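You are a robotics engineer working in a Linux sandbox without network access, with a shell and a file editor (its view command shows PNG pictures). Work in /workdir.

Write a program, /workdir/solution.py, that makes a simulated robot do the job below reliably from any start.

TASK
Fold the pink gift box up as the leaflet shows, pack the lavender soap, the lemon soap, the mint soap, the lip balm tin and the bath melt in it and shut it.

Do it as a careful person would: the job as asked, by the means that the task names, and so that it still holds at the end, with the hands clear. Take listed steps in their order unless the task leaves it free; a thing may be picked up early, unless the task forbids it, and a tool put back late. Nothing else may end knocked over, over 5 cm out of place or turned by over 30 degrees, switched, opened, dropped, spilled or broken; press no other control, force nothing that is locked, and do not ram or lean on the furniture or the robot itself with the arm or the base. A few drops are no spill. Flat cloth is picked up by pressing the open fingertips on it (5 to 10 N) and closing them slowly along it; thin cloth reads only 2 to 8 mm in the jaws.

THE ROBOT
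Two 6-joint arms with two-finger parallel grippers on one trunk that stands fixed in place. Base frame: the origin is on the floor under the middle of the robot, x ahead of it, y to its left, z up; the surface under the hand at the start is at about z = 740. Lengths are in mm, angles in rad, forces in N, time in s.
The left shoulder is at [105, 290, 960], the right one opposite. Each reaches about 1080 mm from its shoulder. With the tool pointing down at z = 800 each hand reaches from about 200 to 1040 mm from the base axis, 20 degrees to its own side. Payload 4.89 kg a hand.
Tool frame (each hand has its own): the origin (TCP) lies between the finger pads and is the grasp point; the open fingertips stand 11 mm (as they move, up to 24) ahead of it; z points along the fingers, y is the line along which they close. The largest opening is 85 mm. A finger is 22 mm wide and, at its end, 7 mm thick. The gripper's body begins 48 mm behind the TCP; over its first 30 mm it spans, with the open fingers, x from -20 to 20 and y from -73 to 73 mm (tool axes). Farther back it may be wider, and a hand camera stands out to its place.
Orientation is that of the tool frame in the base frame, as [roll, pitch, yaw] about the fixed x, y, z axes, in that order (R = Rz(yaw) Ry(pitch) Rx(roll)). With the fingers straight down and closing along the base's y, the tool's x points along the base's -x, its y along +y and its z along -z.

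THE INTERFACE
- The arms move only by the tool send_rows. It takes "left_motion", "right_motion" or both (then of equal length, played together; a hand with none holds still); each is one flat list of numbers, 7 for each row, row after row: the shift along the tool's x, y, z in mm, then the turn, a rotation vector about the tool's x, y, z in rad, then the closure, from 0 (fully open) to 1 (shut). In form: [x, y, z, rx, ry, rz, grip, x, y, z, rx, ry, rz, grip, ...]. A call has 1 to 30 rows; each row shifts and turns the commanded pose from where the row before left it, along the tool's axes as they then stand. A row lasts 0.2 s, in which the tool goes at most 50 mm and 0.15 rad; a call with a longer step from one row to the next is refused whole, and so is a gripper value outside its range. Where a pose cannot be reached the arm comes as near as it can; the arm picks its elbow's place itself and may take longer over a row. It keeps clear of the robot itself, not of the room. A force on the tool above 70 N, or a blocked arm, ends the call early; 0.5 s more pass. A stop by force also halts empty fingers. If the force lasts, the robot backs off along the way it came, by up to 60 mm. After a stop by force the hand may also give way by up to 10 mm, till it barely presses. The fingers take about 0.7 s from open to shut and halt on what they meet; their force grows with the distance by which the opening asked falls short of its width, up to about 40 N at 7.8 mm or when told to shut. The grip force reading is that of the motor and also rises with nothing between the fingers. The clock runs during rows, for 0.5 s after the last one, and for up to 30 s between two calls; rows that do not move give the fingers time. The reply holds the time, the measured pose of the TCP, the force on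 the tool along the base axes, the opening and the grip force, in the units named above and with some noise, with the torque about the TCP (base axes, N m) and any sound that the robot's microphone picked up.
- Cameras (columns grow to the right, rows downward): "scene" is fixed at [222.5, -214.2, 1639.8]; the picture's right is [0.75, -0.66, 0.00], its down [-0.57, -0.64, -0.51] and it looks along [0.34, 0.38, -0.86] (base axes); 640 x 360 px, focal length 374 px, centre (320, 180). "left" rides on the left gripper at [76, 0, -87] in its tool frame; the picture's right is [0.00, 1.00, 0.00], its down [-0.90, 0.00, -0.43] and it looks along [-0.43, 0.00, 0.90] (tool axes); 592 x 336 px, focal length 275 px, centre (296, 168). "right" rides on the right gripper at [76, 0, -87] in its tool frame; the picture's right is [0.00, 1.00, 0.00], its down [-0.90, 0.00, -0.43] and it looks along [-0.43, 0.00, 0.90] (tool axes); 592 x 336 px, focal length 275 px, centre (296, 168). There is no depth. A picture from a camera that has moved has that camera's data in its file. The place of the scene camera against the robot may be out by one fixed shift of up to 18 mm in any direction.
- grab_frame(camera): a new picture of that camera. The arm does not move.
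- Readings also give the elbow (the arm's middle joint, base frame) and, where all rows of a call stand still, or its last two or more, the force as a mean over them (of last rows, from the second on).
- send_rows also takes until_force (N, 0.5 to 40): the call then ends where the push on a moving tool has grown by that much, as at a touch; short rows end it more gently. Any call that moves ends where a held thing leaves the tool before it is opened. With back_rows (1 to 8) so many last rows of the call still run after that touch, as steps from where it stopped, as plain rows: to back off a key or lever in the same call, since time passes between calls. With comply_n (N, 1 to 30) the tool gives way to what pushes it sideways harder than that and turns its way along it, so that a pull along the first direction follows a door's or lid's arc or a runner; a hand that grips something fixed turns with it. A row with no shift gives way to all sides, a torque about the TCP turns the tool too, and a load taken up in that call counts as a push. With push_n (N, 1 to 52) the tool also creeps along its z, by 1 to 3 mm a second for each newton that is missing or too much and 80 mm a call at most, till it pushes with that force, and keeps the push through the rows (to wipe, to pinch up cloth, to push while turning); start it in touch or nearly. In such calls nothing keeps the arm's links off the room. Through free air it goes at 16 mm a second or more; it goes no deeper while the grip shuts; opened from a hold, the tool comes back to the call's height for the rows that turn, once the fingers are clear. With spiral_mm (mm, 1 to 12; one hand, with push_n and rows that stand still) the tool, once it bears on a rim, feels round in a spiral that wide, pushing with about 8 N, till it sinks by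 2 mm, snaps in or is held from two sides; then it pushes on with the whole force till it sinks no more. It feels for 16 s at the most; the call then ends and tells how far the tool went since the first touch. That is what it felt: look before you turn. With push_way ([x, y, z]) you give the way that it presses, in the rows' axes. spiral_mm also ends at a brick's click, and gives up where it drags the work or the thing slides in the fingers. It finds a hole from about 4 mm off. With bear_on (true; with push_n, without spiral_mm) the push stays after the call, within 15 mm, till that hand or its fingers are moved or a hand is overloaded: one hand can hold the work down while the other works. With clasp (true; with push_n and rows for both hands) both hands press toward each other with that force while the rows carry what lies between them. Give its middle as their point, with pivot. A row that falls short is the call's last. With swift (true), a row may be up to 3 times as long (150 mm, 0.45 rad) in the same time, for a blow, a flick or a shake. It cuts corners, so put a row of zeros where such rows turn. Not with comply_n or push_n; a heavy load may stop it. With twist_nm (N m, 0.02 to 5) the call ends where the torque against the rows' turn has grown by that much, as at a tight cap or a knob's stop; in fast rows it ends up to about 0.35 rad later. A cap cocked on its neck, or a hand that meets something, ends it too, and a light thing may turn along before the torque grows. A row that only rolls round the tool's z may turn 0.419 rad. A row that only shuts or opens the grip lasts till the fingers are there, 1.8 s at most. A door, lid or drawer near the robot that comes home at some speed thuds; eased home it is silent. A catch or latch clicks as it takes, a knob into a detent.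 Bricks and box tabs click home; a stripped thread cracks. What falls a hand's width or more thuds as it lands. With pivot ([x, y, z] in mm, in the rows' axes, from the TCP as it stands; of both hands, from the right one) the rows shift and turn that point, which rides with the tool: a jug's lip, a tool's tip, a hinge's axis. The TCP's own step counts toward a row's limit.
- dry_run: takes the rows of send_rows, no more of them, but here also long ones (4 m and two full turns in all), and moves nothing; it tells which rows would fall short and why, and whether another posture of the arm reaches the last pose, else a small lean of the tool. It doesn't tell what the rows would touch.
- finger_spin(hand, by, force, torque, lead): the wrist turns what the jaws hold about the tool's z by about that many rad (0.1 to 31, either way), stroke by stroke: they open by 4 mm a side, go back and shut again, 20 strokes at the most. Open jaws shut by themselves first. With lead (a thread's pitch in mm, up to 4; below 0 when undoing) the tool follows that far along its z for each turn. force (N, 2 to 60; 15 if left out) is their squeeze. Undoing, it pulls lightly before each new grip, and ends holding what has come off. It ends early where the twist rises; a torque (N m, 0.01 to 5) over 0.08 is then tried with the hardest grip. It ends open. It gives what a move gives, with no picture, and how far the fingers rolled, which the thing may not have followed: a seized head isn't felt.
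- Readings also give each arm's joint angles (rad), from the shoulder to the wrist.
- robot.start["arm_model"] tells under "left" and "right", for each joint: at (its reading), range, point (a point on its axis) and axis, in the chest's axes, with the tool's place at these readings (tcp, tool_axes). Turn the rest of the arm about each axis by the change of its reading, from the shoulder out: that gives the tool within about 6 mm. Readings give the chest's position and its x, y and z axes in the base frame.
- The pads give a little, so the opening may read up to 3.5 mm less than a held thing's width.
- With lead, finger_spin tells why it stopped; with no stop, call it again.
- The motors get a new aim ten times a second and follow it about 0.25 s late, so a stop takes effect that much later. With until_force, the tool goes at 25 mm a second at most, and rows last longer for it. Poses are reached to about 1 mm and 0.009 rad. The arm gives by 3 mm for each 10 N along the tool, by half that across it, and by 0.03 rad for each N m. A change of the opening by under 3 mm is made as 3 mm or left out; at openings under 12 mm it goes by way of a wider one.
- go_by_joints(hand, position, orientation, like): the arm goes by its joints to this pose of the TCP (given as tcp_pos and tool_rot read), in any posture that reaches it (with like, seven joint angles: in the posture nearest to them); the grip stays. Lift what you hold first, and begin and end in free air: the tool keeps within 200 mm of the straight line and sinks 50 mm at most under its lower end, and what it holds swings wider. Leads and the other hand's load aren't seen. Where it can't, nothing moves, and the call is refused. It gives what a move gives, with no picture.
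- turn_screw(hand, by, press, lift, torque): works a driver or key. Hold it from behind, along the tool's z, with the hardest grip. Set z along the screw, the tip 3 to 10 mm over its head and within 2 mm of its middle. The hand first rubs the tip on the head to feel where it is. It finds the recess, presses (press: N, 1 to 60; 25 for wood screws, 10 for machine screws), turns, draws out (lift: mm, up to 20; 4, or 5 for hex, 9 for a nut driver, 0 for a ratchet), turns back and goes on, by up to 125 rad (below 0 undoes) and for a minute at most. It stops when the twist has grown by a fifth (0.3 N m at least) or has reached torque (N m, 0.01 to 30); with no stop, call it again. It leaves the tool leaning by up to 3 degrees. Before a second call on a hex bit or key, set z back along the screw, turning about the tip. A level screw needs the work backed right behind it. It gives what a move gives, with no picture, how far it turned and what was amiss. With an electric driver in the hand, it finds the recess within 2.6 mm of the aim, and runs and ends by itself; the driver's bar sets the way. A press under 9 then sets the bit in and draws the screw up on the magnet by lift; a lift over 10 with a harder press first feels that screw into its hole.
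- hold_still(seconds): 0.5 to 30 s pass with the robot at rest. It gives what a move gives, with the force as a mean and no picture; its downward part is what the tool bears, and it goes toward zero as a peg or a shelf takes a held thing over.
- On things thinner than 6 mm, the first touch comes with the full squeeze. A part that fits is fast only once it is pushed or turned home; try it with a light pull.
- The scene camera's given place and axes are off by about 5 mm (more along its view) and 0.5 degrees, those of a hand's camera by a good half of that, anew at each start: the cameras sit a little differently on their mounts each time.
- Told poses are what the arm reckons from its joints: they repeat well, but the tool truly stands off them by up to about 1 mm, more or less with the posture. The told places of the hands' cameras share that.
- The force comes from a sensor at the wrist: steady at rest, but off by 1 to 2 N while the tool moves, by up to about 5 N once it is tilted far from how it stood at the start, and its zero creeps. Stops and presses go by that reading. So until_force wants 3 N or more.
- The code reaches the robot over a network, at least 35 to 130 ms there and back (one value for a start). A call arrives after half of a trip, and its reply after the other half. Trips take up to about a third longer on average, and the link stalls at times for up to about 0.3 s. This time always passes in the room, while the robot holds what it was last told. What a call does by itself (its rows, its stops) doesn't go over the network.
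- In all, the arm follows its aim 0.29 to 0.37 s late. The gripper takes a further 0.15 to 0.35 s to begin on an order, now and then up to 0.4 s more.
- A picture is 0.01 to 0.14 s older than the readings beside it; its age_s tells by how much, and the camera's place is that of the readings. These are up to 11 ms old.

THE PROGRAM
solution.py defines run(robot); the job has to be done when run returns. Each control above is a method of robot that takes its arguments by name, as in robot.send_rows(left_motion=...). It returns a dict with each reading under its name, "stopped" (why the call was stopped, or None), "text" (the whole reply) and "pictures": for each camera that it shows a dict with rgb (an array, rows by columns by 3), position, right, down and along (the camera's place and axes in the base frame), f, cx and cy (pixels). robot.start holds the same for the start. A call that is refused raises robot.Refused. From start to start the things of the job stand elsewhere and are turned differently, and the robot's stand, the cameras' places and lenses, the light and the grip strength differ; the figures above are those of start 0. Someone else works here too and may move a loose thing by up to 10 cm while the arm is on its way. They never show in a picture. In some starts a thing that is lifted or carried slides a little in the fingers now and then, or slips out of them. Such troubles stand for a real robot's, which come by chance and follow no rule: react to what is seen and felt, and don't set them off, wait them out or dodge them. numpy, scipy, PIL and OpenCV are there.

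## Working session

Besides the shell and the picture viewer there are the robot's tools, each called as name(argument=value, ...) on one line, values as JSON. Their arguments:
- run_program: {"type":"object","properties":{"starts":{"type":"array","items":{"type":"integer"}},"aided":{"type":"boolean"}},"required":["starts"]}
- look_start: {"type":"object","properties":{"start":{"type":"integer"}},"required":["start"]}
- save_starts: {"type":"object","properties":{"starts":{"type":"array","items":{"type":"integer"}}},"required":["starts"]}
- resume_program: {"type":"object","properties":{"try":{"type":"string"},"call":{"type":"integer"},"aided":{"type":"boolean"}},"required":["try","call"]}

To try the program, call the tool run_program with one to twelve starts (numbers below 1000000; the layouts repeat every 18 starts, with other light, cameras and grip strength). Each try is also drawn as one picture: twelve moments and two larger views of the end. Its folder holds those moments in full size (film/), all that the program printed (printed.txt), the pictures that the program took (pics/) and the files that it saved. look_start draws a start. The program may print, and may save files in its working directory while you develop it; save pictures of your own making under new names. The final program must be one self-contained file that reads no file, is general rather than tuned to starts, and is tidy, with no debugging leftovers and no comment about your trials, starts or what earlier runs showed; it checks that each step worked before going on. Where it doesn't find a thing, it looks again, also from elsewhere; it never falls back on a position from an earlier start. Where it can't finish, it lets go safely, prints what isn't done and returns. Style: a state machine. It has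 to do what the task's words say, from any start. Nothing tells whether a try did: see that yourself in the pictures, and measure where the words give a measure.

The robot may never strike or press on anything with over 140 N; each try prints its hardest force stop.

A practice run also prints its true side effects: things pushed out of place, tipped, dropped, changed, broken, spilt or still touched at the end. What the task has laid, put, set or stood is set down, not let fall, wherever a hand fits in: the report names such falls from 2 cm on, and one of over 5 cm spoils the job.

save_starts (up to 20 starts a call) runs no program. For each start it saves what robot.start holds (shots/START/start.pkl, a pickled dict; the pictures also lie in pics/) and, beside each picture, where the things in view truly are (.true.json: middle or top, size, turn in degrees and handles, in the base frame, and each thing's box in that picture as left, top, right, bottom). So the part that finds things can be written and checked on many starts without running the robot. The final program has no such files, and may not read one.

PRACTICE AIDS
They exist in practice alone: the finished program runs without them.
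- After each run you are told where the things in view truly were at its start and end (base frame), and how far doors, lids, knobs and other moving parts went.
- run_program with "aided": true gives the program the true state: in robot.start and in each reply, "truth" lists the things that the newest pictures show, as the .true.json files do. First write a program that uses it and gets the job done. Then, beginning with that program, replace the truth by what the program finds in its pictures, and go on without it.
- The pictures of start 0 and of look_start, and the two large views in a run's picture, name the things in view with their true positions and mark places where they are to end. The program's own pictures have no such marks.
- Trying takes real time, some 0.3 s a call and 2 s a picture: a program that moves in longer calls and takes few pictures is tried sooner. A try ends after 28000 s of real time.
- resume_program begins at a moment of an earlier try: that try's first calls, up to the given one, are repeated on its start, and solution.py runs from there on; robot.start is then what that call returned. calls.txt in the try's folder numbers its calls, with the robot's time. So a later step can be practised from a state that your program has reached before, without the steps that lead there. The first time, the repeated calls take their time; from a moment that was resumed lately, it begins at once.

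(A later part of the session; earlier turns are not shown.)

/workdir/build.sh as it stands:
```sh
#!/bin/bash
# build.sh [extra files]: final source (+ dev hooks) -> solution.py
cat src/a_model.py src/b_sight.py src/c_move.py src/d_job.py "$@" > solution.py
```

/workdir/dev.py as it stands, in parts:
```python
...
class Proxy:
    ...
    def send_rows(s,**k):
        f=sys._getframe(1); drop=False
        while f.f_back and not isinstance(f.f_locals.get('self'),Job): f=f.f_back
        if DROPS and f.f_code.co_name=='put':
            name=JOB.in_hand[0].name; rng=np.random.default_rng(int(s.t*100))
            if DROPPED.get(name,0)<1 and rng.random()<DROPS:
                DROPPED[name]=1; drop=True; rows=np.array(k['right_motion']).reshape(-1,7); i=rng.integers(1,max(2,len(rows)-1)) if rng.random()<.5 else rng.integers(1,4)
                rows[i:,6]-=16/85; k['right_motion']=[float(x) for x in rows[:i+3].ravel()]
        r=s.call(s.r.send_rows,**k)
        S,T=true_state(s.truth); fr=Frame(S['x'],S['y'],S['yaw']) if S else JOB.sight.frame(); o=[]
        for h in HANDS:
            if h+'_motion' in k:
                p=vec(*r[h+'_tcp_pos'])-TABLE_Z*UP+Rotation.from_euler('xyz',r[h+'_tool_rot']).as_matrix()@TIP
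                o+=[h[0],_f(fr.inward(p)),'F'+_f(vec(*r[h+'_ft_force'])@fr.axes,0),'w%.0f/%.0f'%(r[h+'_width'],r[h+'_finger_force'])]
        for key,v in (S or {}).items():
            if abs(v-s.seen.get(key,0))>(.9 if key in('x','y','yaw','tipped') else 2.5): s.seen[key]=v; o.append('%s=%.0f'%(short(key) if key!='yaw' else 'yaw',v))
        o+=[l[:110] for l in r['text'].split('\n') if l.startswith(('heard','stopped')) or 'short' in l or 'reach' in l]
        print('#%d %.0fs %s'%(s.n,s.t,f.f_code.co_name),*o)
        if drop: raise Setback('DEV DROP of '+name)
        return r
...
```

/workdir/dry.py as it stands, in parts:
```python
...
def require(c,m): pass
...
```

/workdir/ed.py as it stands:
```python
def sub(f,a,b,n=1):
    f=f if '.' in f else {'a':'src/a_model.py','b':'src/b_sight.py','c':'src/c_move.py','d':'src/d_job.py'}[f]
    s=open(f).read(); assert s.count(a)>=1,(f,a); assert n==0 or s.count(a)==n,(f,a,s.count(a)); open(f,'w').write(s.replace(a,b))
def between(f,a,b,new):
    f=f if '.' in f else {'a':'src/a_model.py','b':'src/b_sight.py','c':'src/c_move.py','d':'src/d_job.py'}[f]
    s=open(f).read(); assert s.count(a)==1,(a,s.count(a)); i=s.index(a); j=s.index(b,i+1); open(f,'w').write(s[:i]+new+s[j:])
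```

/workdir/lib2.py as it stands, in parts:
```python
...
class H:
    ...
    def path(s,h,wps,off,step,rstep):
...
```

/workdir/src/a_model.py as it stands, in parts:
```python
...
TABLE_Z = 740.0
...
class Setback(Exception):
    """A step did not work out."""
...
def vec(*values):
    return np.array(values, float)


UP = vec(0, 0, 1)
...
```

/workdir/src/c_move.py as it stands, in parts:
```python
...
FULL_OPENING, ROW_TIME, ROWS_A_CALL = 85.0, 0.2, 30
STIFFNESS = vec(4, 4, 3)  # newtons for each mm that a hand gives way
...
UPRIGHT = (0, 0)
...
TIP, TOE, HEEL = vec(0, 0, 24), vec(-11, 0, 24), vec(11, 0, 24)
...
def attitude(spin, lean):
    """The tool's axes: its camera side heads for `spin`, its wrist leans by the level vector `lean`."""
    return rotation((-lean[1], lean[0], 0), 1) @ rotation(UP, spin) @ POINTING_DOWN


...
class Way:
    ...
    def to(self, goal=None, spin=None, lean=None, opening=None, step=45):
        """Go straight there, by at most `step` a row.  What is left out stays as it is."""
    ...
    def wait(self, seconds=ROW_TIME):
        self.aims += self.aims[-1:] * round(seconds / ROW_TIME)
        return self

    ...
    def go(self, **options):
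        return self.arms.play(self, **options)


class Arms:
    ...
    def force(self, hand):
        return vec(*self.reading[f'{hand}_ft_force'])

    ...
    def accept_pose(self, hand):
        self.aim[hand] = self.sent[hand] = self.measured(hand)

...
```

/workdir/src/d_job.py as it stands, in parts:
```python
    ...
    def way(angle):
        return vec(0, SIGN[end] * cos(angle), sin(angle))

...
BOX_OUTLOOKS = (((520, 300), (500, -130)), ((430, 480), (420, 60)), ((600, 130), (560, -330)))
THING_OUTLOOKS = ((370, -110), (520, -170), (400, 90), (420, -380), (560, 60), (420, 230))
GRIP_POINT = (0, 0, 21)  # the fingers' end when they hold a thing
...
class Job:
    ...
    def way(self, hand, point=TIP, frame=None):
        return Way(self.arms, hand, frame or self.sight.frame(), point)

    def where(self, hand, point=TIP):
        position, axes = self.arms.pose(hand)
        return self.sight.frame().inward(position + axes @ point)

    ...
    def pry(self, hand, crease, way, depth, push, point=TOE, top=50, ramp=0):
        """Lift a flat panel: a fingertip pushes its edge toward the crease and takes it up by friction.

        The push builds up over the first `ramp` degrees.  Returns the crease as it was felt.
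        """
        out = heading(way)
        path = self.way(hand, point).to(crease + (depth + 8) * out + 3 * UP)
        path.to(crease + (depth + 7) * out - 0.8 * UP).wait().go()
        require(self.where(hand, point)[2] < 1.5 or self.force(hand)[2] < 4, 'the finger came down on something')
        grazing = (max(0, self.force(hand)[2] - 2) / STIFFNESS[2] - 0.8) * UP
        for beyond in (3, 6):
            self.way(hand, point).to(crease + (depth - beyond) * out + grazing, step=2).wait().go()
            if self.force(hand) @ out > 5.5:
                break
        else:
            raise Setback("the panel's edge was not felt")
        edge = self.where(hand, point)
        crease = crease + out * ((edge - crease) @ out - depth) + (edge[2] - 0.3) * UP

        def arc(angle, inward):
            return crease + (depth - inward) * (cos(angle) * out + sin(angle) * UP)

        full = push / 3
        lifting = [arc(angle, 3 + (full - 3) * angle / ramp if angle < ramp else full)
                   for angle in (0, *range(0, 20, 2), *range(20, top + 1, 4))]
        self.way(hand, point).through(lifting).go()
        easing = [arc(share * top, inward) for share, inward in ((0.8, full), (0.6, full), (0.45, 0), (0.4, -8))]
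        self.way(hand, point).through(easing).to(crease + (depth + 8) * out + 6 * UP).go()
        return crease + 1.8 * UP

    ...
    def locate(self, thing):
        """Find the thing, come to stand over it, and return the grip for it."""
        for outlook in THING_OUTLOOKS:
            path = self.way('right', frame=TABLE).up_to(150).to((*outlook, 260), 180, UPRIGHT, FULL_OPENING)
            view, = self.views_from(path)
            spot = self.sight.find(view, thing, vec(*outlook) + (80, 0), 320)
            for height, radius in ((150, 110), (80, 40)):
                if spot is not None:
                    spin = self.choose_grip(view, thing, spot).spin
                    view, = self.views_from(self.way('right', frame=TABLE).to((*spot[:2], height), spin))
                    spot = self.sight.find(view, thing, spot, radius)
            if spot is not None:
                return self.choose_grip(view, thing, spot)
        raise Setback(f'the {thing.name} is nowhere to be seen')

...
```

```bash
cd /workdir && python3 - <<'E'
from ed import *
sub('d','''        path = self.way(hand, point).to(crease + (depth + 8) * out + 3 * UP)
        path.to(crease + (depth + 7) * out - 0.8 * UP).wait().go()
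''','''        self.way(hand, point).to(crease + (depth + 8) * out + 4 * UP).wait(0.4).go()
        if self.force(hand)[2] < 4:
            self.arms.accept_pose(hand)  # takes out the arm's own error of height
        self.way(hand, point).to(crease + (depth + 7) * out - 0.8 * UP).go()
''')
sub('d','''        require(self.where(hand, point)[2] < 1.5 or self.force(hand)[2] < 4, 'the finger came down on something')
        grazing = (max(0, self.force(hand)[2] - 2) / STIFFNESS[2] - 0.8) * UP
''','''        height, load = self.where(hand, point)[2], self.force(hand)[2]
        require(height < 1.5 or load < 4, 'the finger came down on something')
        grazing = ((load - 2) / STIFFNESS[2] - 0.8 if load > 2 else -0.8 - max(0, height)) * UP
''')
sub('d','THING_OUTLOOKS = ((370, -110), (520, -170), (400, 90), (420, -380), (560, 60), (420, 230))','THING_OUTLOOKS = ((400, -160), (570, -160), (400, 90), (420, -390), (570, 90), (420, 280))')
sub('d','.to((*outlook, 260), 180, UPRIGHT, FULL_OPENING)','.to((*outlook, 260), 180, (20, 0), FULL_OPENING)')
sub('d','vec(*outlook) + (80, 0), 320)','vec(*outlook), 300)')
sub('d',".to((*spot[:2], height), spin))",".to((*spot[:2], height), spin, UPRIGHT))")
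sub('dev.py',"if drop: raise Setback('DEV DROP of '+name)","if drop: JOB.arms.reading=r; raise Setback('DEV DROP of '+name)")
E
cat dry.py
```

```text
import json,time
def require(c,m): pass
class Rec:
    Refused=Exception
    def __init__(s,st):
        s.start=st; s.cmd={h:(np.array(st[h+'_tcp_pos']),Rotation.from_euler('xyz',st[h+'_tool_rot']).as_matrix()) for h in HANDS}; s.w={h:85 for h in HANDS}; s.trace=[]
    def send_rows(s,left_motion=None,right_motion=None,**kw):
        import sys
        f=sys._getframe(1)
        while not isinstance(f.f_locals.get('self'),Job): f=f.f_back
        M={h:np.reshape(m,(-1,7)) for h,m in zip(HANDS,(left_motion,right_motion)) if m}; n=len(next(iter(M.values())))
        for i in range(n):
            for h,m in M.items():
                r=m[i]; p,R=s.cmd[h]; s.cmd[h]=(p+R@r[:3],R@Rotation.from_rotvec(r[3:6]).as_matrix()); s.w[h]=85*(1-r[6])
            s.trace.append((dict(s.cmd),dict(s.w),'%s:%d'%(f.f_code.co_name,f.f_lineno)))
        r={'stopped':None,'text':'click'}
        for h in HANDS:
            p,R=s.cmd[h]; r.update({h+'_tcp_pos':p,h+'_tool_rot':Rotation.from_matrix(R).as_euler('xyz'),h+'_ft_force':[0,0,0],h+'_width':s.w[h]+5,h+'_finger_force':18})
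        return r
class FF(np.ndarray):
    def __matmul__(s,o): return 10
Job.force=lambda s,h:vec(0,0,45).view(FF)
Job.slide_to=lambda s,site:None
Arms.view=lambda s,h:None
Sight.track=lambda *a:True
Sight.choose=lambda s,v,o:s.state.update(o[-1])
def simplify(T,n):
    P=np.array([np.concatenate([np.r_[c[h][0],c[h][0]-150*c[h][1][:,2],c[h][0]+80*c[h][1][:,0]] for h in HANDS]) for c,_,_ in T]); keep=[0,len(T)-1]
    while len(keep)<n:
        best=(6,None)
        for a,b in zip(keep,keep[1:]):
            if b-a>1:
                d=P[b]-P[a]; t=np.clip((P[a:b]-P[a])@d/(d@d+1e-9),0,1); e=np.linalg.norm(P[a:b]-P[a]-t[:,None]*d,axis=1)
                if e.max()>best[0]: best=(e.max(),a+int(e.argmax()))
        if best[1] is None: break
        keep=sorted(keep+[best[1]])
    return [T[i] for i in keep]
def stages(J):
    sh=J.shape
    sh.update(dict.fromkeys(PANELS,0.))
    yield 'sideL',lambda:J.raise_side('left')
    yield 'sideR',lambda:J.raise_side('right')
    for h in HANDS:
        for hh in HANDS: sh.update({f'{hh} {e} ear':-39 if hh==h else 86 for e in('front','back')})
        yield 'ears'+h[0].upper(),J.ears
    yield 'front',J.front_wall
    yield 'tuck',J.tuck
    yield 'back',J.back_wall
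    for k in('left wing','flap','right wing'):
        sh.update({'left wing':97,'flap':63,'right wing':97}); sh[k]=0
        yield k.replace(' ',''),J.lid_parts
    yield 'lower',J.lower
    yield 'shut',J.shut
def run(robot):
    st=robot.start; out=open('dry.jsonl','w')
    bx=[t['centre'][0] for t in st['truth'] if t['name']=='pink gift box'][0]
    for site,*pose in CANDS[min(CANDS,key=lambda k:abs(k-bx))]:
        R=Rec(st); J=Job(R); J.shape.update(zip(Sight.POSE,pose)); J.look()
        for name,f in stages(J):
            R.trace=R.trace[-1:]; f()
            if name not in (('sideL','sideR','earsL','earsR'),('front','tuck'),('back','leftwing','flap','rightwing','lower'),('shut',))[site]: continue
            T=simplify(R.trace,26); m={}
            for h in HANDS:
                p,A=np.array(st[h+'_tcp_pos']),Rotation.from_euler('xyz',st[h+'_tool_rot']).as_matrix(); m[h+'_motion']=[]
                for c,w,_ in T:
                    m[h+'_motion']+=[float(x) for x in(*A.T@(c[h][0]-p),*Rotation.from_matrix(A.T@c[h][1]).as_rotvec(),np.clip(1-w[h]/85,0,1))]; p,A=c[h]
            t=time.time()
            try: text=robot.dry_run(**m)['text']
            except robot.Refused as e: text='REFUSED '+str(e)
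            out.write(json.dumps(dict(pose=pose,stage=name,text=text,lines=[l for _,_,l in T],dt=time.time()-t))+'\n'); out.flush()
```

```bash
cd /workdir && cat > dry2.py <<'E'

def run(robot):
    st=robot.start; out=open('dry.txt','w')
    def probe(poses):
        p,A=np.array(st['right_tcp_pos']),Rotation.from_euler('xyz',st['right_tool_rot']).as_matrix(); m=[]
        for x,y,z,spin,lean in poses:
            B=attitude(spin,lean); q=vec(x,y,z+TABLE_Z)-B@TIP
            m+=[float(v) for v in(*A.T@(q-p),*Rotation.from_matrix(A.T@B).as_rotvec(),.4)]; p,A=q,B
        try: return robot.dry_run(right_motion=m)['text']
        except robot.Refused as e: return 'REFUSED '+str(e)
    for o in THING_OUTLOOKS: out.write('%s %s\n'%(o,probe([(*o,260,180,(20,0))]).replace('\n',' ')))
    for x in (215,240,265,300):
        for y in (-330,-260,-190,-110,-30):
            for spin in (135,180,225,270,315,348):
                out.write('%s %s\n'%((x,y,spin),probe([(400,-160,260,180,(20,0)),(x,y,150,spin,(0,0)),(x,y,80,spin,(0,0)),(x,y,7,spin,(0,0))]).replace('\n',' ')))
    out.close()
E
./build.sh dry2.py
```

```text
(no output)
```

run_program(starts=[30], aided=true)

```text
start 30: the program ran to its end; ended at 15 s after 126 calls; force stops 0; side effects: none; picture: runs/033_start30/film.png
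truly, at the start (base frame, mm): pink gift box middle [472.0, 88.0, 741.0], turned -54.0 degrees; lavender soap middle [255.0, -179.0, 753.0], turned -91.0 degrees; pink gift box inside top [474.0, 89.0, 743.0], turned -54.0 degrees; lemon soap middle [255.0, -261.0, 753.0], turned -91.0 degrees; mint soap middle [319.0, -179.0, 753.0], turned -91.0 degrees; lip balm tin middle [321.0, -262.0, 753.0], turned -91.0 degrees; bath melt middle [383.0, -220.0, 753.0], turned -91.0 degrees; yellow towel middle [574.0, -524.0, 765.0], its own corners [[614.0, -465.0, 747.0], [674.0, -597.0, 757.0], [570.0, -567.0, 813.0], [490.0, -465.0, 747.0]], 30% lying open; small towel tub middle [600.0, -525.0, 762.0], turned -90.0 degrees; pink gift box right side middle [540.0, -6.0, 741.0], turned to 0.0 degrees (shut 90.0, open 0.0); pink gift box right back ear middle [621.0, 53.0, 741.0], turned to 0.0 degrees (shut 90.0, open 0.0); pink gift box back wall middle [554.0, 147.0, 741.0], turned to -0.0 degrees (shut 90.0, open 0.0); pink gift box right front ear middle [457.0, -66.0, 741.0], turned to -0.0 degrees (shut 90.0, open 0.0); pink gift box right lid wing middle [695.0, 120.0, 741.0], turned to 0.0 degrees (shut 90.0, open 0.0); pink gift box front wall middle [391.0, 28.0, 741.0], turned to -0.0 degrees (shut 90.0, open 0.0); pink gift box lid middle [631.0, 203.0, 741.0], turned to 0.0 degrees (shut 90.0, open 0.0)
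truly, at the end (base frame, mm): pink gift box middle [472.0, 88.0, 741.0], turned -54.0 degrees; lavender soap middle [255.0, -179.0, 753.0], turned -91.0 degrees; pink gift box inside top [474.0, 89.0, 743.0], turned -54.0 degrees; lemon soap middle [255.0, -261.0, 753.0], turned -91.0 degrees; mint soap middle [319.0, -179.0, 753.0], turned -91.0 degrees; lip balm tin middle [321.0, -262.0, 753.0], turned -91.0 degrees; bath melt middle [383.0, -220.0, 753.0], turned -91.0 degrees; yellow towel middle [574.0, -524.0, 765.0], its own corners [[614.0, -465.0, 747.0], [674.0, -597.0, 757.0], [570.0, -567.0, 813.0], [490.0, -465.0, 747.0]], 30% lying open; small towel tub middle [600.0, -525.0, 762.0], turned -90.0 degrees; pink gift box right side middle [540.0, -6.0, 741.0], turned to 0.0 degrees (shut 90.0, open 0.0); pink gift box right back ear middle [621.0, 53.0, 741.0], turned to 0.0 degrees (shut 90.0, open 0.0); pink gift box back wall middle [554.0, 147.0, 741.0], turned to -0.0 degrees (shut 90.0, open 0.0); pink gift box right front ear middle [457.0, -66.0, 741.0], turned to -0.0 degrees (shut 90.0, open 0.0); pink gift box right lid wing middle [695.0, 120.0, 741.0], turned to 0.0 degrees (shut 90.0, open 0.0); pink gift box front wall middle [391.0, 28.0, 741.0], turned to -0.0 degrees (shut 90.0, open 0.0); pink gift box lid middle [631.0, 203.0, 741.0], turned to 0.0 degrees (shut 90.0, open 0.0)
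truly, parts that move: pink gift box right side turns from 90 (shut) to 0 (open) degrees: 0 at the start, 0 to 0 on the way, 0 at the end; pink gift box right back ear turns from 90 (shut) to 0 (open) degrees: 0 at the start, 0 to 0 on the way, 0 at the end; pink gift box back wall turns from 90 (shut) to 0 (open) degrees: -0 at the start, -0 to -0 on the way, -0 at the end; pink gift box right front ear turns from 90 (shut) to 0 (open) degrees: -0 at the start, -0 to -0 on the way, -0 at the end; pink gift box right lid wing turns from 90 (shut) to 0 (open) degrees: 0 at the start, 0 to 0 on the way, 0 at the end; pink gift box front wall turns from 90 (shut) to 0 (open) degrees: -0 at the start, -0 to -0 on the way, -0 at the end; pink gift box lid turns from 90 (shut) to 0 (open) degrees: 0 at the start, 0 to 0 on the way, 0 at the end
```

```bash
cd /workdir && cat runs/033_start30/dry.txt | head -100; cat cfg.py; cat build.sh; wc -l src/*.py dev.py
```

```text
(400, -160) every row is in reach
(570, -160) every row is in reach
(400, 90) right hand would fall short: row 1 (row 1: the arm would meet the other arm; short by 126.0 mm and 0.07 rad; no clear posture reaches the last pose from here; it does with the tool turned by [0.349, -0.367, -0.122] rad about the base axes)
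(420, -390) every row is in reach
(570, 90) right hand would fall short: row 1 (row 1: the arm would meet the other arm; short by 98.0 mm and 0.07 rad; no clear posture reaches the last pose from here; it does with the tool turned by [0.349, 0.367, -0.122] rad about the base axes)
(420, 280) right hand would fall short: row 1 (row 1: the arm would meet the other arm; short by 329.0 mm and 0.14 rad; no clear posture reaches the last pose from here)
(215, -330, 135) right hand would fall short: row 2, 3, 4 (row 2: the arm would meet the robot's body; short by 20.0 mm and 0.07 rad; no clear posture reaches the last pose from here; it does with the tool turned by [-0.262, 0.0, 0.0] rad about the base axes)
(215, -330, 180) right hand would fall short: row 2, 3, 4 (row 2: the arm would meet the robot's body; short by 28.0 mm and 0.035 rad; no clear posture reaches the last pose from here; it does with the tool turned by [-0.367, 0.367, 0.0] rad about the base axes)
(215, -330, 225) right hand would fall short: row 2, 3, 4 (row 2: the arm would meet the robot's body; short by 20.0 mm and 0.07 rad; no clear posture reaches the last pose from here; it does with the tool turned by [0.192, 0.192, 0.0] rad about the base axes)
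(215, -330, 270) right hand would fall short: row 2, 3, 4 (row 2: the arm would meet the robot's body; short by 30.0 mm and 0.157 rad; no clear posture reaches the last pose from here; it does with the tool turned by [0.0, 0.524, 0.0] rad about the base axes)
(215, -330, 315) right hand would fall short: row 2, 3, 4 (row 2: the arm would meet the robot's body; short by 7.0 mm and 0.07 rad; no clear posture reaches the last pose from here; it does with the tool turned by [-0.262, 0.0, 0.0] rad about the base axes)
(215, -330, 348) right hand would fall short: row 2, 3, 4 (row 2: joint 6 at its end (1 is at the shoulder); short by 10.0 mm and 0.087 rad; no clear posture reaches the last pose from here; it does with the tool turned by [-0.227, -0.14, 0.0] rad about the base axes)
(215, -260, 135) right hand would fall short: row 3, 4 (row 3: the arm would meet the robot's body; short by 9.0 mm and 0.0 rad; another posture of the arm reaches the last pose)
(215, -260, 180) right hand would fall short: row 3, 4 (row 3: the arm would meet the robot's body; short by 44.0 mm and 0.0 rad; another posture of the arm reaches the last pose)
(215, -260, 225) right hand would fall short: row 3, 4 (row 3: the arm would meet the robot's body; short by 9.0 mm and 0.0 rad; another posture of the arm reaches the last pose)
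(215, -260, 270) right hand would fall short: row 3, 4 (row 3: the arm would meet the robot's body; short by 9.0 mm and 0.0 rad; no clear posture reaches the last pose from here; it does with the tool turned by [0.0, 0.524, 0.0] rad about the base axes)
(215, -260, 315) right hand would fall short: row 3, 4 (row 3: the arm would meet the robot's body; short by 9.0 mm and 0.0 rad; another posture of the arm reaches the last pose)
(215, -260, 348) right hand would fall short: row 3, 4 (row 3: the arm would meet the robot's body; short by 9.0 mm and 0.0 rad; another posture of the arm reaches the last pose)
(215, -190, 135) every row is in reach
(215, -190, 180) every row is in reach
(215, -190, 225) every row is in reach
(215, -190, 270) right hand would fall short: row 4 (row 4: the arm would meet the robot's body; short by 36.0 mm and 0.0 rad; no clear posture reaches the last pose from here; it does with the tool turned by [0.0, 0.524, 0.0] rad about the base axes)
(215, -190, 315) every row is in reach
(215, -190, 348) every row is in reach
(215, -110, 135) every row is in reach
(215, -110, 180) every row is in reach
(215, -110, 225) every row is in reach
(215, -110, 270) right hand would fall short: row 4 (row 4: the arm would meet the robot's body; short by 37.0 mm and 0.0 rad; no clear posture reaches the last pose from here; it does with the tool turned by [0.0, 0.524, 0.0] rad about the base axes)
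(215, -110, 315) every row is in reach
(215, -110, 348) every row is in reach
(215, -30, 135) every row is in reach
(215, -30, 180) every row is in reach
(215, -30, 225) every row is in reach
(215, -30, 270) right hand would fall short: row 4 (row 4: the arm would meet the robot's body; short by 37.0 mm and 0.0 rad; no clear posture reaches the last pose from here; it does with the tool turned by [0.0, 0.524, 0.0] rad about the base axes)
(215, -30, 315) every row is in reach
(215, -30, 348) every row is in reach
(240, -330, 135) right hand would fall short: row 3, 4 (row 3: the arm would meet the robot's body; short by 69.0 mm and 0.0 rad; another posture of the arm reaches the last pose)
(240, -330, 180) right hand would fall short: row 2, 3, 4 (row 2: the arm would meet the robot's body; short by 10.0 mm and 0.017 rad; another posture of the arm reaches the last pose)
(240, -330, 225) right hand would fall short: row 2, 3, 4 (row 2: the arm would meet the robot's body; short by 4.0 mm and 0.017 rad; another posture of the arm reaches the last pose)
(240, -330, 270) right hand would fall short: row 2, 3, 4 (row 2: the arm would meet the robot's body; short by 11.0 mm and 0.07 rad; another posture of the arm reaches the last pose)
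(240, -330, 315) right hand would fall short: row 3, 4 (row 3: the arm would meet the robot's body; short by 23.0 mm and 0.0 rad; another posture of the arm reaches the last pose)
(240, -330, 348) right hand would fall short: row 2, 3, 4 (row 2: joint 6 at its end (1 is at the shoulder); short by 7.0 mm and 0.07 rad; another posture of the arm reaches the last pose)
(240, -260, 135) right hand would fall short: row 4 (row 4: the arm would meet the robot's body; short by 64.0 mm and 0.0 rad; another posture of the arm reaches the last pose)
(240, -260, 180) right hand would fall short: row 4 (row 4: the arm would meet the robot's body; short by 64.0 mm and 0.0 rad; another posture of the arm reaches the last pose)
(240, -260, 225) right hand would fall short: row 4 (row 4: the arm would meet the robot's body; short by 64.0 mm and 0.0 rad; another posture of the arm reaches the last pose)
(240, -260, 270) right hand would fall short: row 4 (row 4: the arm would meet the robot's body; short by 64.0 mm and 0.0 rad; another posture of the arm reaches the last pose)
(240, -260, 315) right hand would fall short: row 4 (row 4: the arm would meet the robot's body; short by 64.0 mm and 0.0 rad; another posture of the arm reaches the last pose)
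(240, -260, 348) right hand would fall short: row 4 (row 4: the arm would meet the robot's body; short by 64.0 mm and 0.0 rad; another posture of the arm reaches the last pose)
(240, -190, 135) every row is in reach
(240, -190, 180) every row is in reach
(240, -190, 225) every row is in reach
(240, -190, 270) every row is in reach
(240, -190, 315) every row is in reach
(240, -190, 348) every row is in reach
(240, -110, 135) every row is in reach
(240, -110, 180) every row is in reach
(240, -110, 225) every row is in reach
(240, -110, 270) every row is in reach
(240, -110, 315) every row is in reach
(240, -110, 348) every row is in reach
(240, -30, 135) every row is in reach
(240, -30, 180) every row is in reach
(240, -30, 225) every row is in reach
(240, -30, 270) every row is in reach
(240, -30, 315) every row is in reach
(240, -30, 348) every row is in reach
(265, -330, 135) right hand would fall short: row 3, 4 (row 3: the arm would meet the robot's body; short by 7.0 mm and 0.0 rad; another posture of the arm reaches the last pose)
(265, -330, 180) right hand would fall short: row 3, 4 (row 3: the arm would meet the robot's body; short by 38.0 mm and 0.0 rad; another posture of the arm reaches the last pose)
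(265, -330, 225) right hand would fall short: row 3, 4 (row 3: the arm would meet the robot's body; short by 7.0 mm and 0.0 rad; another posture of the arm reaches the last pose)
(265, -330, 270) right hand would fall short: row 3, 4 (row 3: the arm would meet the robot's body; short by 7.0 mm and 0.0 rad; another posture of the arm reaches the last pose)
(265, -330, 315) right hand would fall short: row 3, 4 (row 3: the arm would meet the robot's body; short by 7.0 mm and 0.0 rad; another posture of the arm reaches the last pose)
(265, -330, 348) right hand would fall short: row 2, 3, 4 (row 2: joint 6 at its end (1 is at the shoulder); short by 6.0 mm and 0.052 rad; another posture of the arm reaches the last pose)
(265, -260, 135) right hand would fall short: row 4 (row 4: the arm would meet the robot's body; short by 36.0 mm and 0.0 rad; no clear posture reaches the last pose from here; it does with the tool turned by [-0.192, 0.192, 0.0] rad about the base axes)
(265, -260, 180) right hand would fall short: row 4 (row 4: the arm would meet the robot's body; short by 36.0 mm and 0.0 rad; no clear posture reaches the last pose from here; it does with the tool turned by [-0.262, 0.0, 0.0] rad about the base axes)
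(265, -260, 225) right hand would fall short: row 4 (row 4: the arm would meet the robot's body; short by 36.0 mm and 0.0 rad; no clear posture reaches the last pose from here; it does with the tool turned by [-0.262, 0.0, 0.0] rad about the base axes)
(265, -260, 270) right hand would fall short: row 4 (row 4: the arm would meet the robot's body; short by 36.0 mm and 0.0 rad; no clear posture reaches the last pose from here; it does with the tool turned by [0.0, -0.262, 0.0] rad about the base axes)
(265, -260, 315) right hand would fall short: row 4 (row 4: the arm would meet the robot's body; short by 36.0 mm and 0.0 rad; no clear posture reaches the last pose from here; it does with the tool turned by [0.192, -0.192, 0.0] rad about the base axes)
(265, -260, 348) right hand would fall short: row 4 (row 4: the arm would meet the robot's body; short by 36.0 mm and 0.0 rad; no clear posture reaches the last pose from here; it does with the tool turned by [0.262, -0.052, 0.0] rad about the base axes)
(265, -190, 135) every row is in reach
(265, -190, 180) every row is in reach
(265, -190, 225) every row is in reach
(265, -190, 270) every row is in reach
(265, -190, 315) every row is in reach
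(265, -190, 348) every row is in reach
(265, -110, 135) every row is in reach
(265, -110, 180) every row is in reach
(265, -110, 225) every row is in reach
(265, -110, 270) every row is in reach
(265, -110, 315) every row is in reach
(265, -110, 348) every row is in reach
(265, -30, 135) every row is in reach
(265, -30, 180) every row is in reach
(265, -30, 225) every row is in reach
(265, -30, 270) every row is in reach
(265, -30, 315) every row is in reach
(265, -30, 348) every row is in reach
(300, -330, 135) right hand would fall short: row 4 (row 4: the arm would meet the robot's body; short by 44.0 mm and 0.0 rad; no clear posture reaches the last pose from here; it does with the tool turned by [-0.192, 0.192, 0.0] rad about the base axes)
(300, -330, 180) right hand would fall short: row 4 (row 4: the arm would meet the robot's body; short by 44.0 mm and 0.0 rad; no clear posture reaches the last pose from here; it does with the tool turned by [-0.262, 0.0, 0.0] rad about the base axes)
(300, -330, 225) right hand would fall short: row 4 (row 4: the arm would meet the robot's body; short by 44.0 mm and 0.0 rad; no clear posture reaches the last pose from here; it does with the tool turned by [-0.192, -0.192, 0.0] rad about the base axes)
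(300, -330, 270) right hand would fall short: row 4 (row 4: the arm would meet the robot's body; short by 44.0 mm and 0.0 rad; no clear posture reaches the last pose from here; it does with the tool turned by [0.0, -0.262, 0.0] rad about the base axes)
STOP_AT, OVERRIDE, DROPS = None, False, 0.6
#!/bin/bash
# build.sh [extra files]: final source (+ dev hooks) -> solution.py
cat src/a_model.py src/b_sight.py src/c_move.py src/d_job.py "$@" > solution.py
  147 src/a_model.py
  267 src/b_sight.py
  165 src/c_move.py
  713 src/d_job.py
  103 dev.py
 1395 total
```

```bash
cd /workdir && cat src/a_model.py
```

```text
"""Fold the pink gift box as its leaflet shows, pack five things in it and shut it.

Lengths are in mm and angles in degrees; heights count from the table top.  The box's own
frame has its origin under the middle of the base, u to its right and v toward its lid.
"""
import re
from collections import namedtuple
from contextlib import suppress
from enum import Enum

import cv2
import numpy as np
from scipy.spatial.transform import Rotation

TABLE_Z = 740.0
HANDS = ('left', 'right')
OTHER = {'left': 'right', 'right': 'left'}
SIGN = {'left': -1, 'right': 1, 'front': -1, 'back': 1}


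class Setback(Exception):
    """A step did not work out."""


def require(condition, what_is_wrong):
    if not condition:
        raise Setback(what_is_wrong)


# ---------------------------------------------------------------- geometry

def vec(*values):
    return np.array(values, float)


UP = vec(0, 0, 1)


def sin(angle):
    return np.sin(np.radians(angle))


def cos(angle):
    return np.cos(np.radians(angle))


def heading(angle):
    """The level unit vector at this angle."""
    return vec(cos(angle), sin(angle), 0)


def rotation(axis, angle):
    return Rotation.from_rotvec(np.radians(angle) * np.asarray(axis, float)).as_matrix()


class Frame:
    """A frame that lies on the table."""

    def __init__(self, x=0.0, y=0.0, yaw=0.0):
        self.origin, self.yaw, self.axes = vec(x, y, 0), yaw, rotation(UP, yaw)

    def outward(self, points):
        return self.origin + np.asarray(points, float) @ self.axes.T

    def inward(self, points):
        return (np.asarray(points, float) - self.origin) @ self.axes


# ---------------------------------------------------------------- the box and its contents

CARD = 3.0
HALF_WIDTH, HALF_DEPTH, WALL = 91.5, 76.5, 48.2
EAR_CREASE, WING_CREASE, FLAP_CREASE = 73.2, 87.0, 267.4
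WALL_TOP, LID_LENGTH, WING_DEPTH, FLAP_DEPTH = 6.7, 142.9, 39.0, 39.6

# A panel runs from its crease in the direction `way`; its outline starts and ends at the crease.
Panel = namedtuple('Panel', 'parent crease way outline cut')


def mirrored(*half):
    return list(half) + [(-u, v) for u, v in reversed(half)]


def blank_panels():
    """The panels of the flat blank, each after the one that it hangs on."""
    panels = {
        'front wall': Panel('base', (0, -76.5), 270, mirrored((91.5, -75), (91.5, -124.7)), False),
        'wall top': Panel('front wall', (0, -124.7), 270, mirrored((91.5, -123.2), (91.5, -131.4)), False),
        'inner wall': Panel('wall top', (0, -131.4), 270, mirrored(
            (89, -129.9), (87, -178), (65, -178), (64, -181.5), (33, -181.5), (32, -178)), True),
        'back wall': Panel('base', (0, 76.5), 90, mirrored((91.5, 75), (91.5, 124.5)), False),
        'lid': Panel('back wall', (0, 124.5), 90, mirrored((88, 123), (88, 267.4)), False),
        'flap': Panel('lid', (0, 267.4), 90, mirrored((83, 265.9), (81, 280), (69, 307.5)), True),
    }
    side = (90, -73.2), (139.7, -73.2), (139.7, 73.2), (90, 73.2)
    wing = (85.5, 129.5), (95, 131), (103, 136.5), (112, 145.5), (121, 158), (127, 173), (127, 246), (85.5, 261)
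    for hand in HANDS:
        s, way = SIGN[hand], 90 - 90 * SIGN[hand]
        panels[f'{hand} side'] = Panel('base', (s * HALF_WIDTH, 0), way, [(s * u, v) for u, v in side], True)
        panels[f'{hand} wing'] = Panel('lid', (s * WING_CREASE, 0), way, [(s * u, v) for u, v in wing], True)
        for end, tip in (('front', 133.5), ('back', 129.5)):
            t, ear = SIGN[end], ((92, 71.7), (92, tip), (128, tip), (138, tip - 19), (138, 71.7))
            panels[f'{hand} {end} ear'] = Panel(
                f'{hand} side', (0, t * EAR_CREASE), 90 * t, [(s * u, t * v) for u, v in ear], True)
    return {'base': Panel(None, (0, HALF_DEPTH), 270, mirrored((91.5, 76.5), (91.5, -76.5)), False), **panels}


PANELS = blank_panels()

# `place` is in the box's frame and `spin` is the heading of the hand there; the places leave
# room for the fingers between the things and for the wings and the flap along the walls.
Thing = namedtuple('Thing', 'name width length place spin')
THINGS = (
    Thing('lavender soap', 34, 52, (0, 36), 270),
    Thing('lemon soap', 34, 52, (49, 21), 360),
    Thing('mint soap', 34, 52, (-49, 21), 360),
    Thing('lip balm tin', 40, 40, (33, -26), 270),
    Thing('bath melt', 44, 44, (-33, -26), 270),
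)
THING_FOOT, THING_TOP = 4.0, 22.0
Grip = namedtuple('Grip', 'spot spin width')


def fold_up(shape):
    """The box's faces and upturned cut edges in its own frame, as (corners, normal, is_face).

    `shape` holds each panel's angle, and 'tipped': 1 where the box rests on its lid, else 0.
    """
    placed, parts = {None: (np.eye(3), np.zeros(3))}, []
    for name, panel in PANELS.items():
        angle = shape[name] if panel.parent else shape['tipped'] * shape['back wall']
        crease = vec(*panel.crease, CARD / 2)
        turn = rotation(heading(panel.way - 90), angle)
        axes, shift = placed[panel.parent]
        axes, shift = placed[name] = axes @ turn, shift + axes @ (crease - turn @ crease)
        corners = np.array([(u, v, CARD / 2) for u, v in panel.outline]) @ axes.T + shift
        half = axes[:, 2] * CARD / 2
        parts += [(corners + half, half, True), (corners - half, -half, True)]
        if panel.cut and abs(axes[2, 2]) < 0.8:
            for a, b in zip(corners, corners[1:]):
                out = np.cross(b - a, axes[:, 2]) / np.linalg.norm(b - a)
                out *= np.sign(out @ (a - corners.mean(0)))
                if out[2] > 0.5:
                    parts.append((np.array([a + half, b + half, b - half, a - half]), out, False))
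    return sorted(parts, key=lambda part: part[0][:, 2].mean())
```

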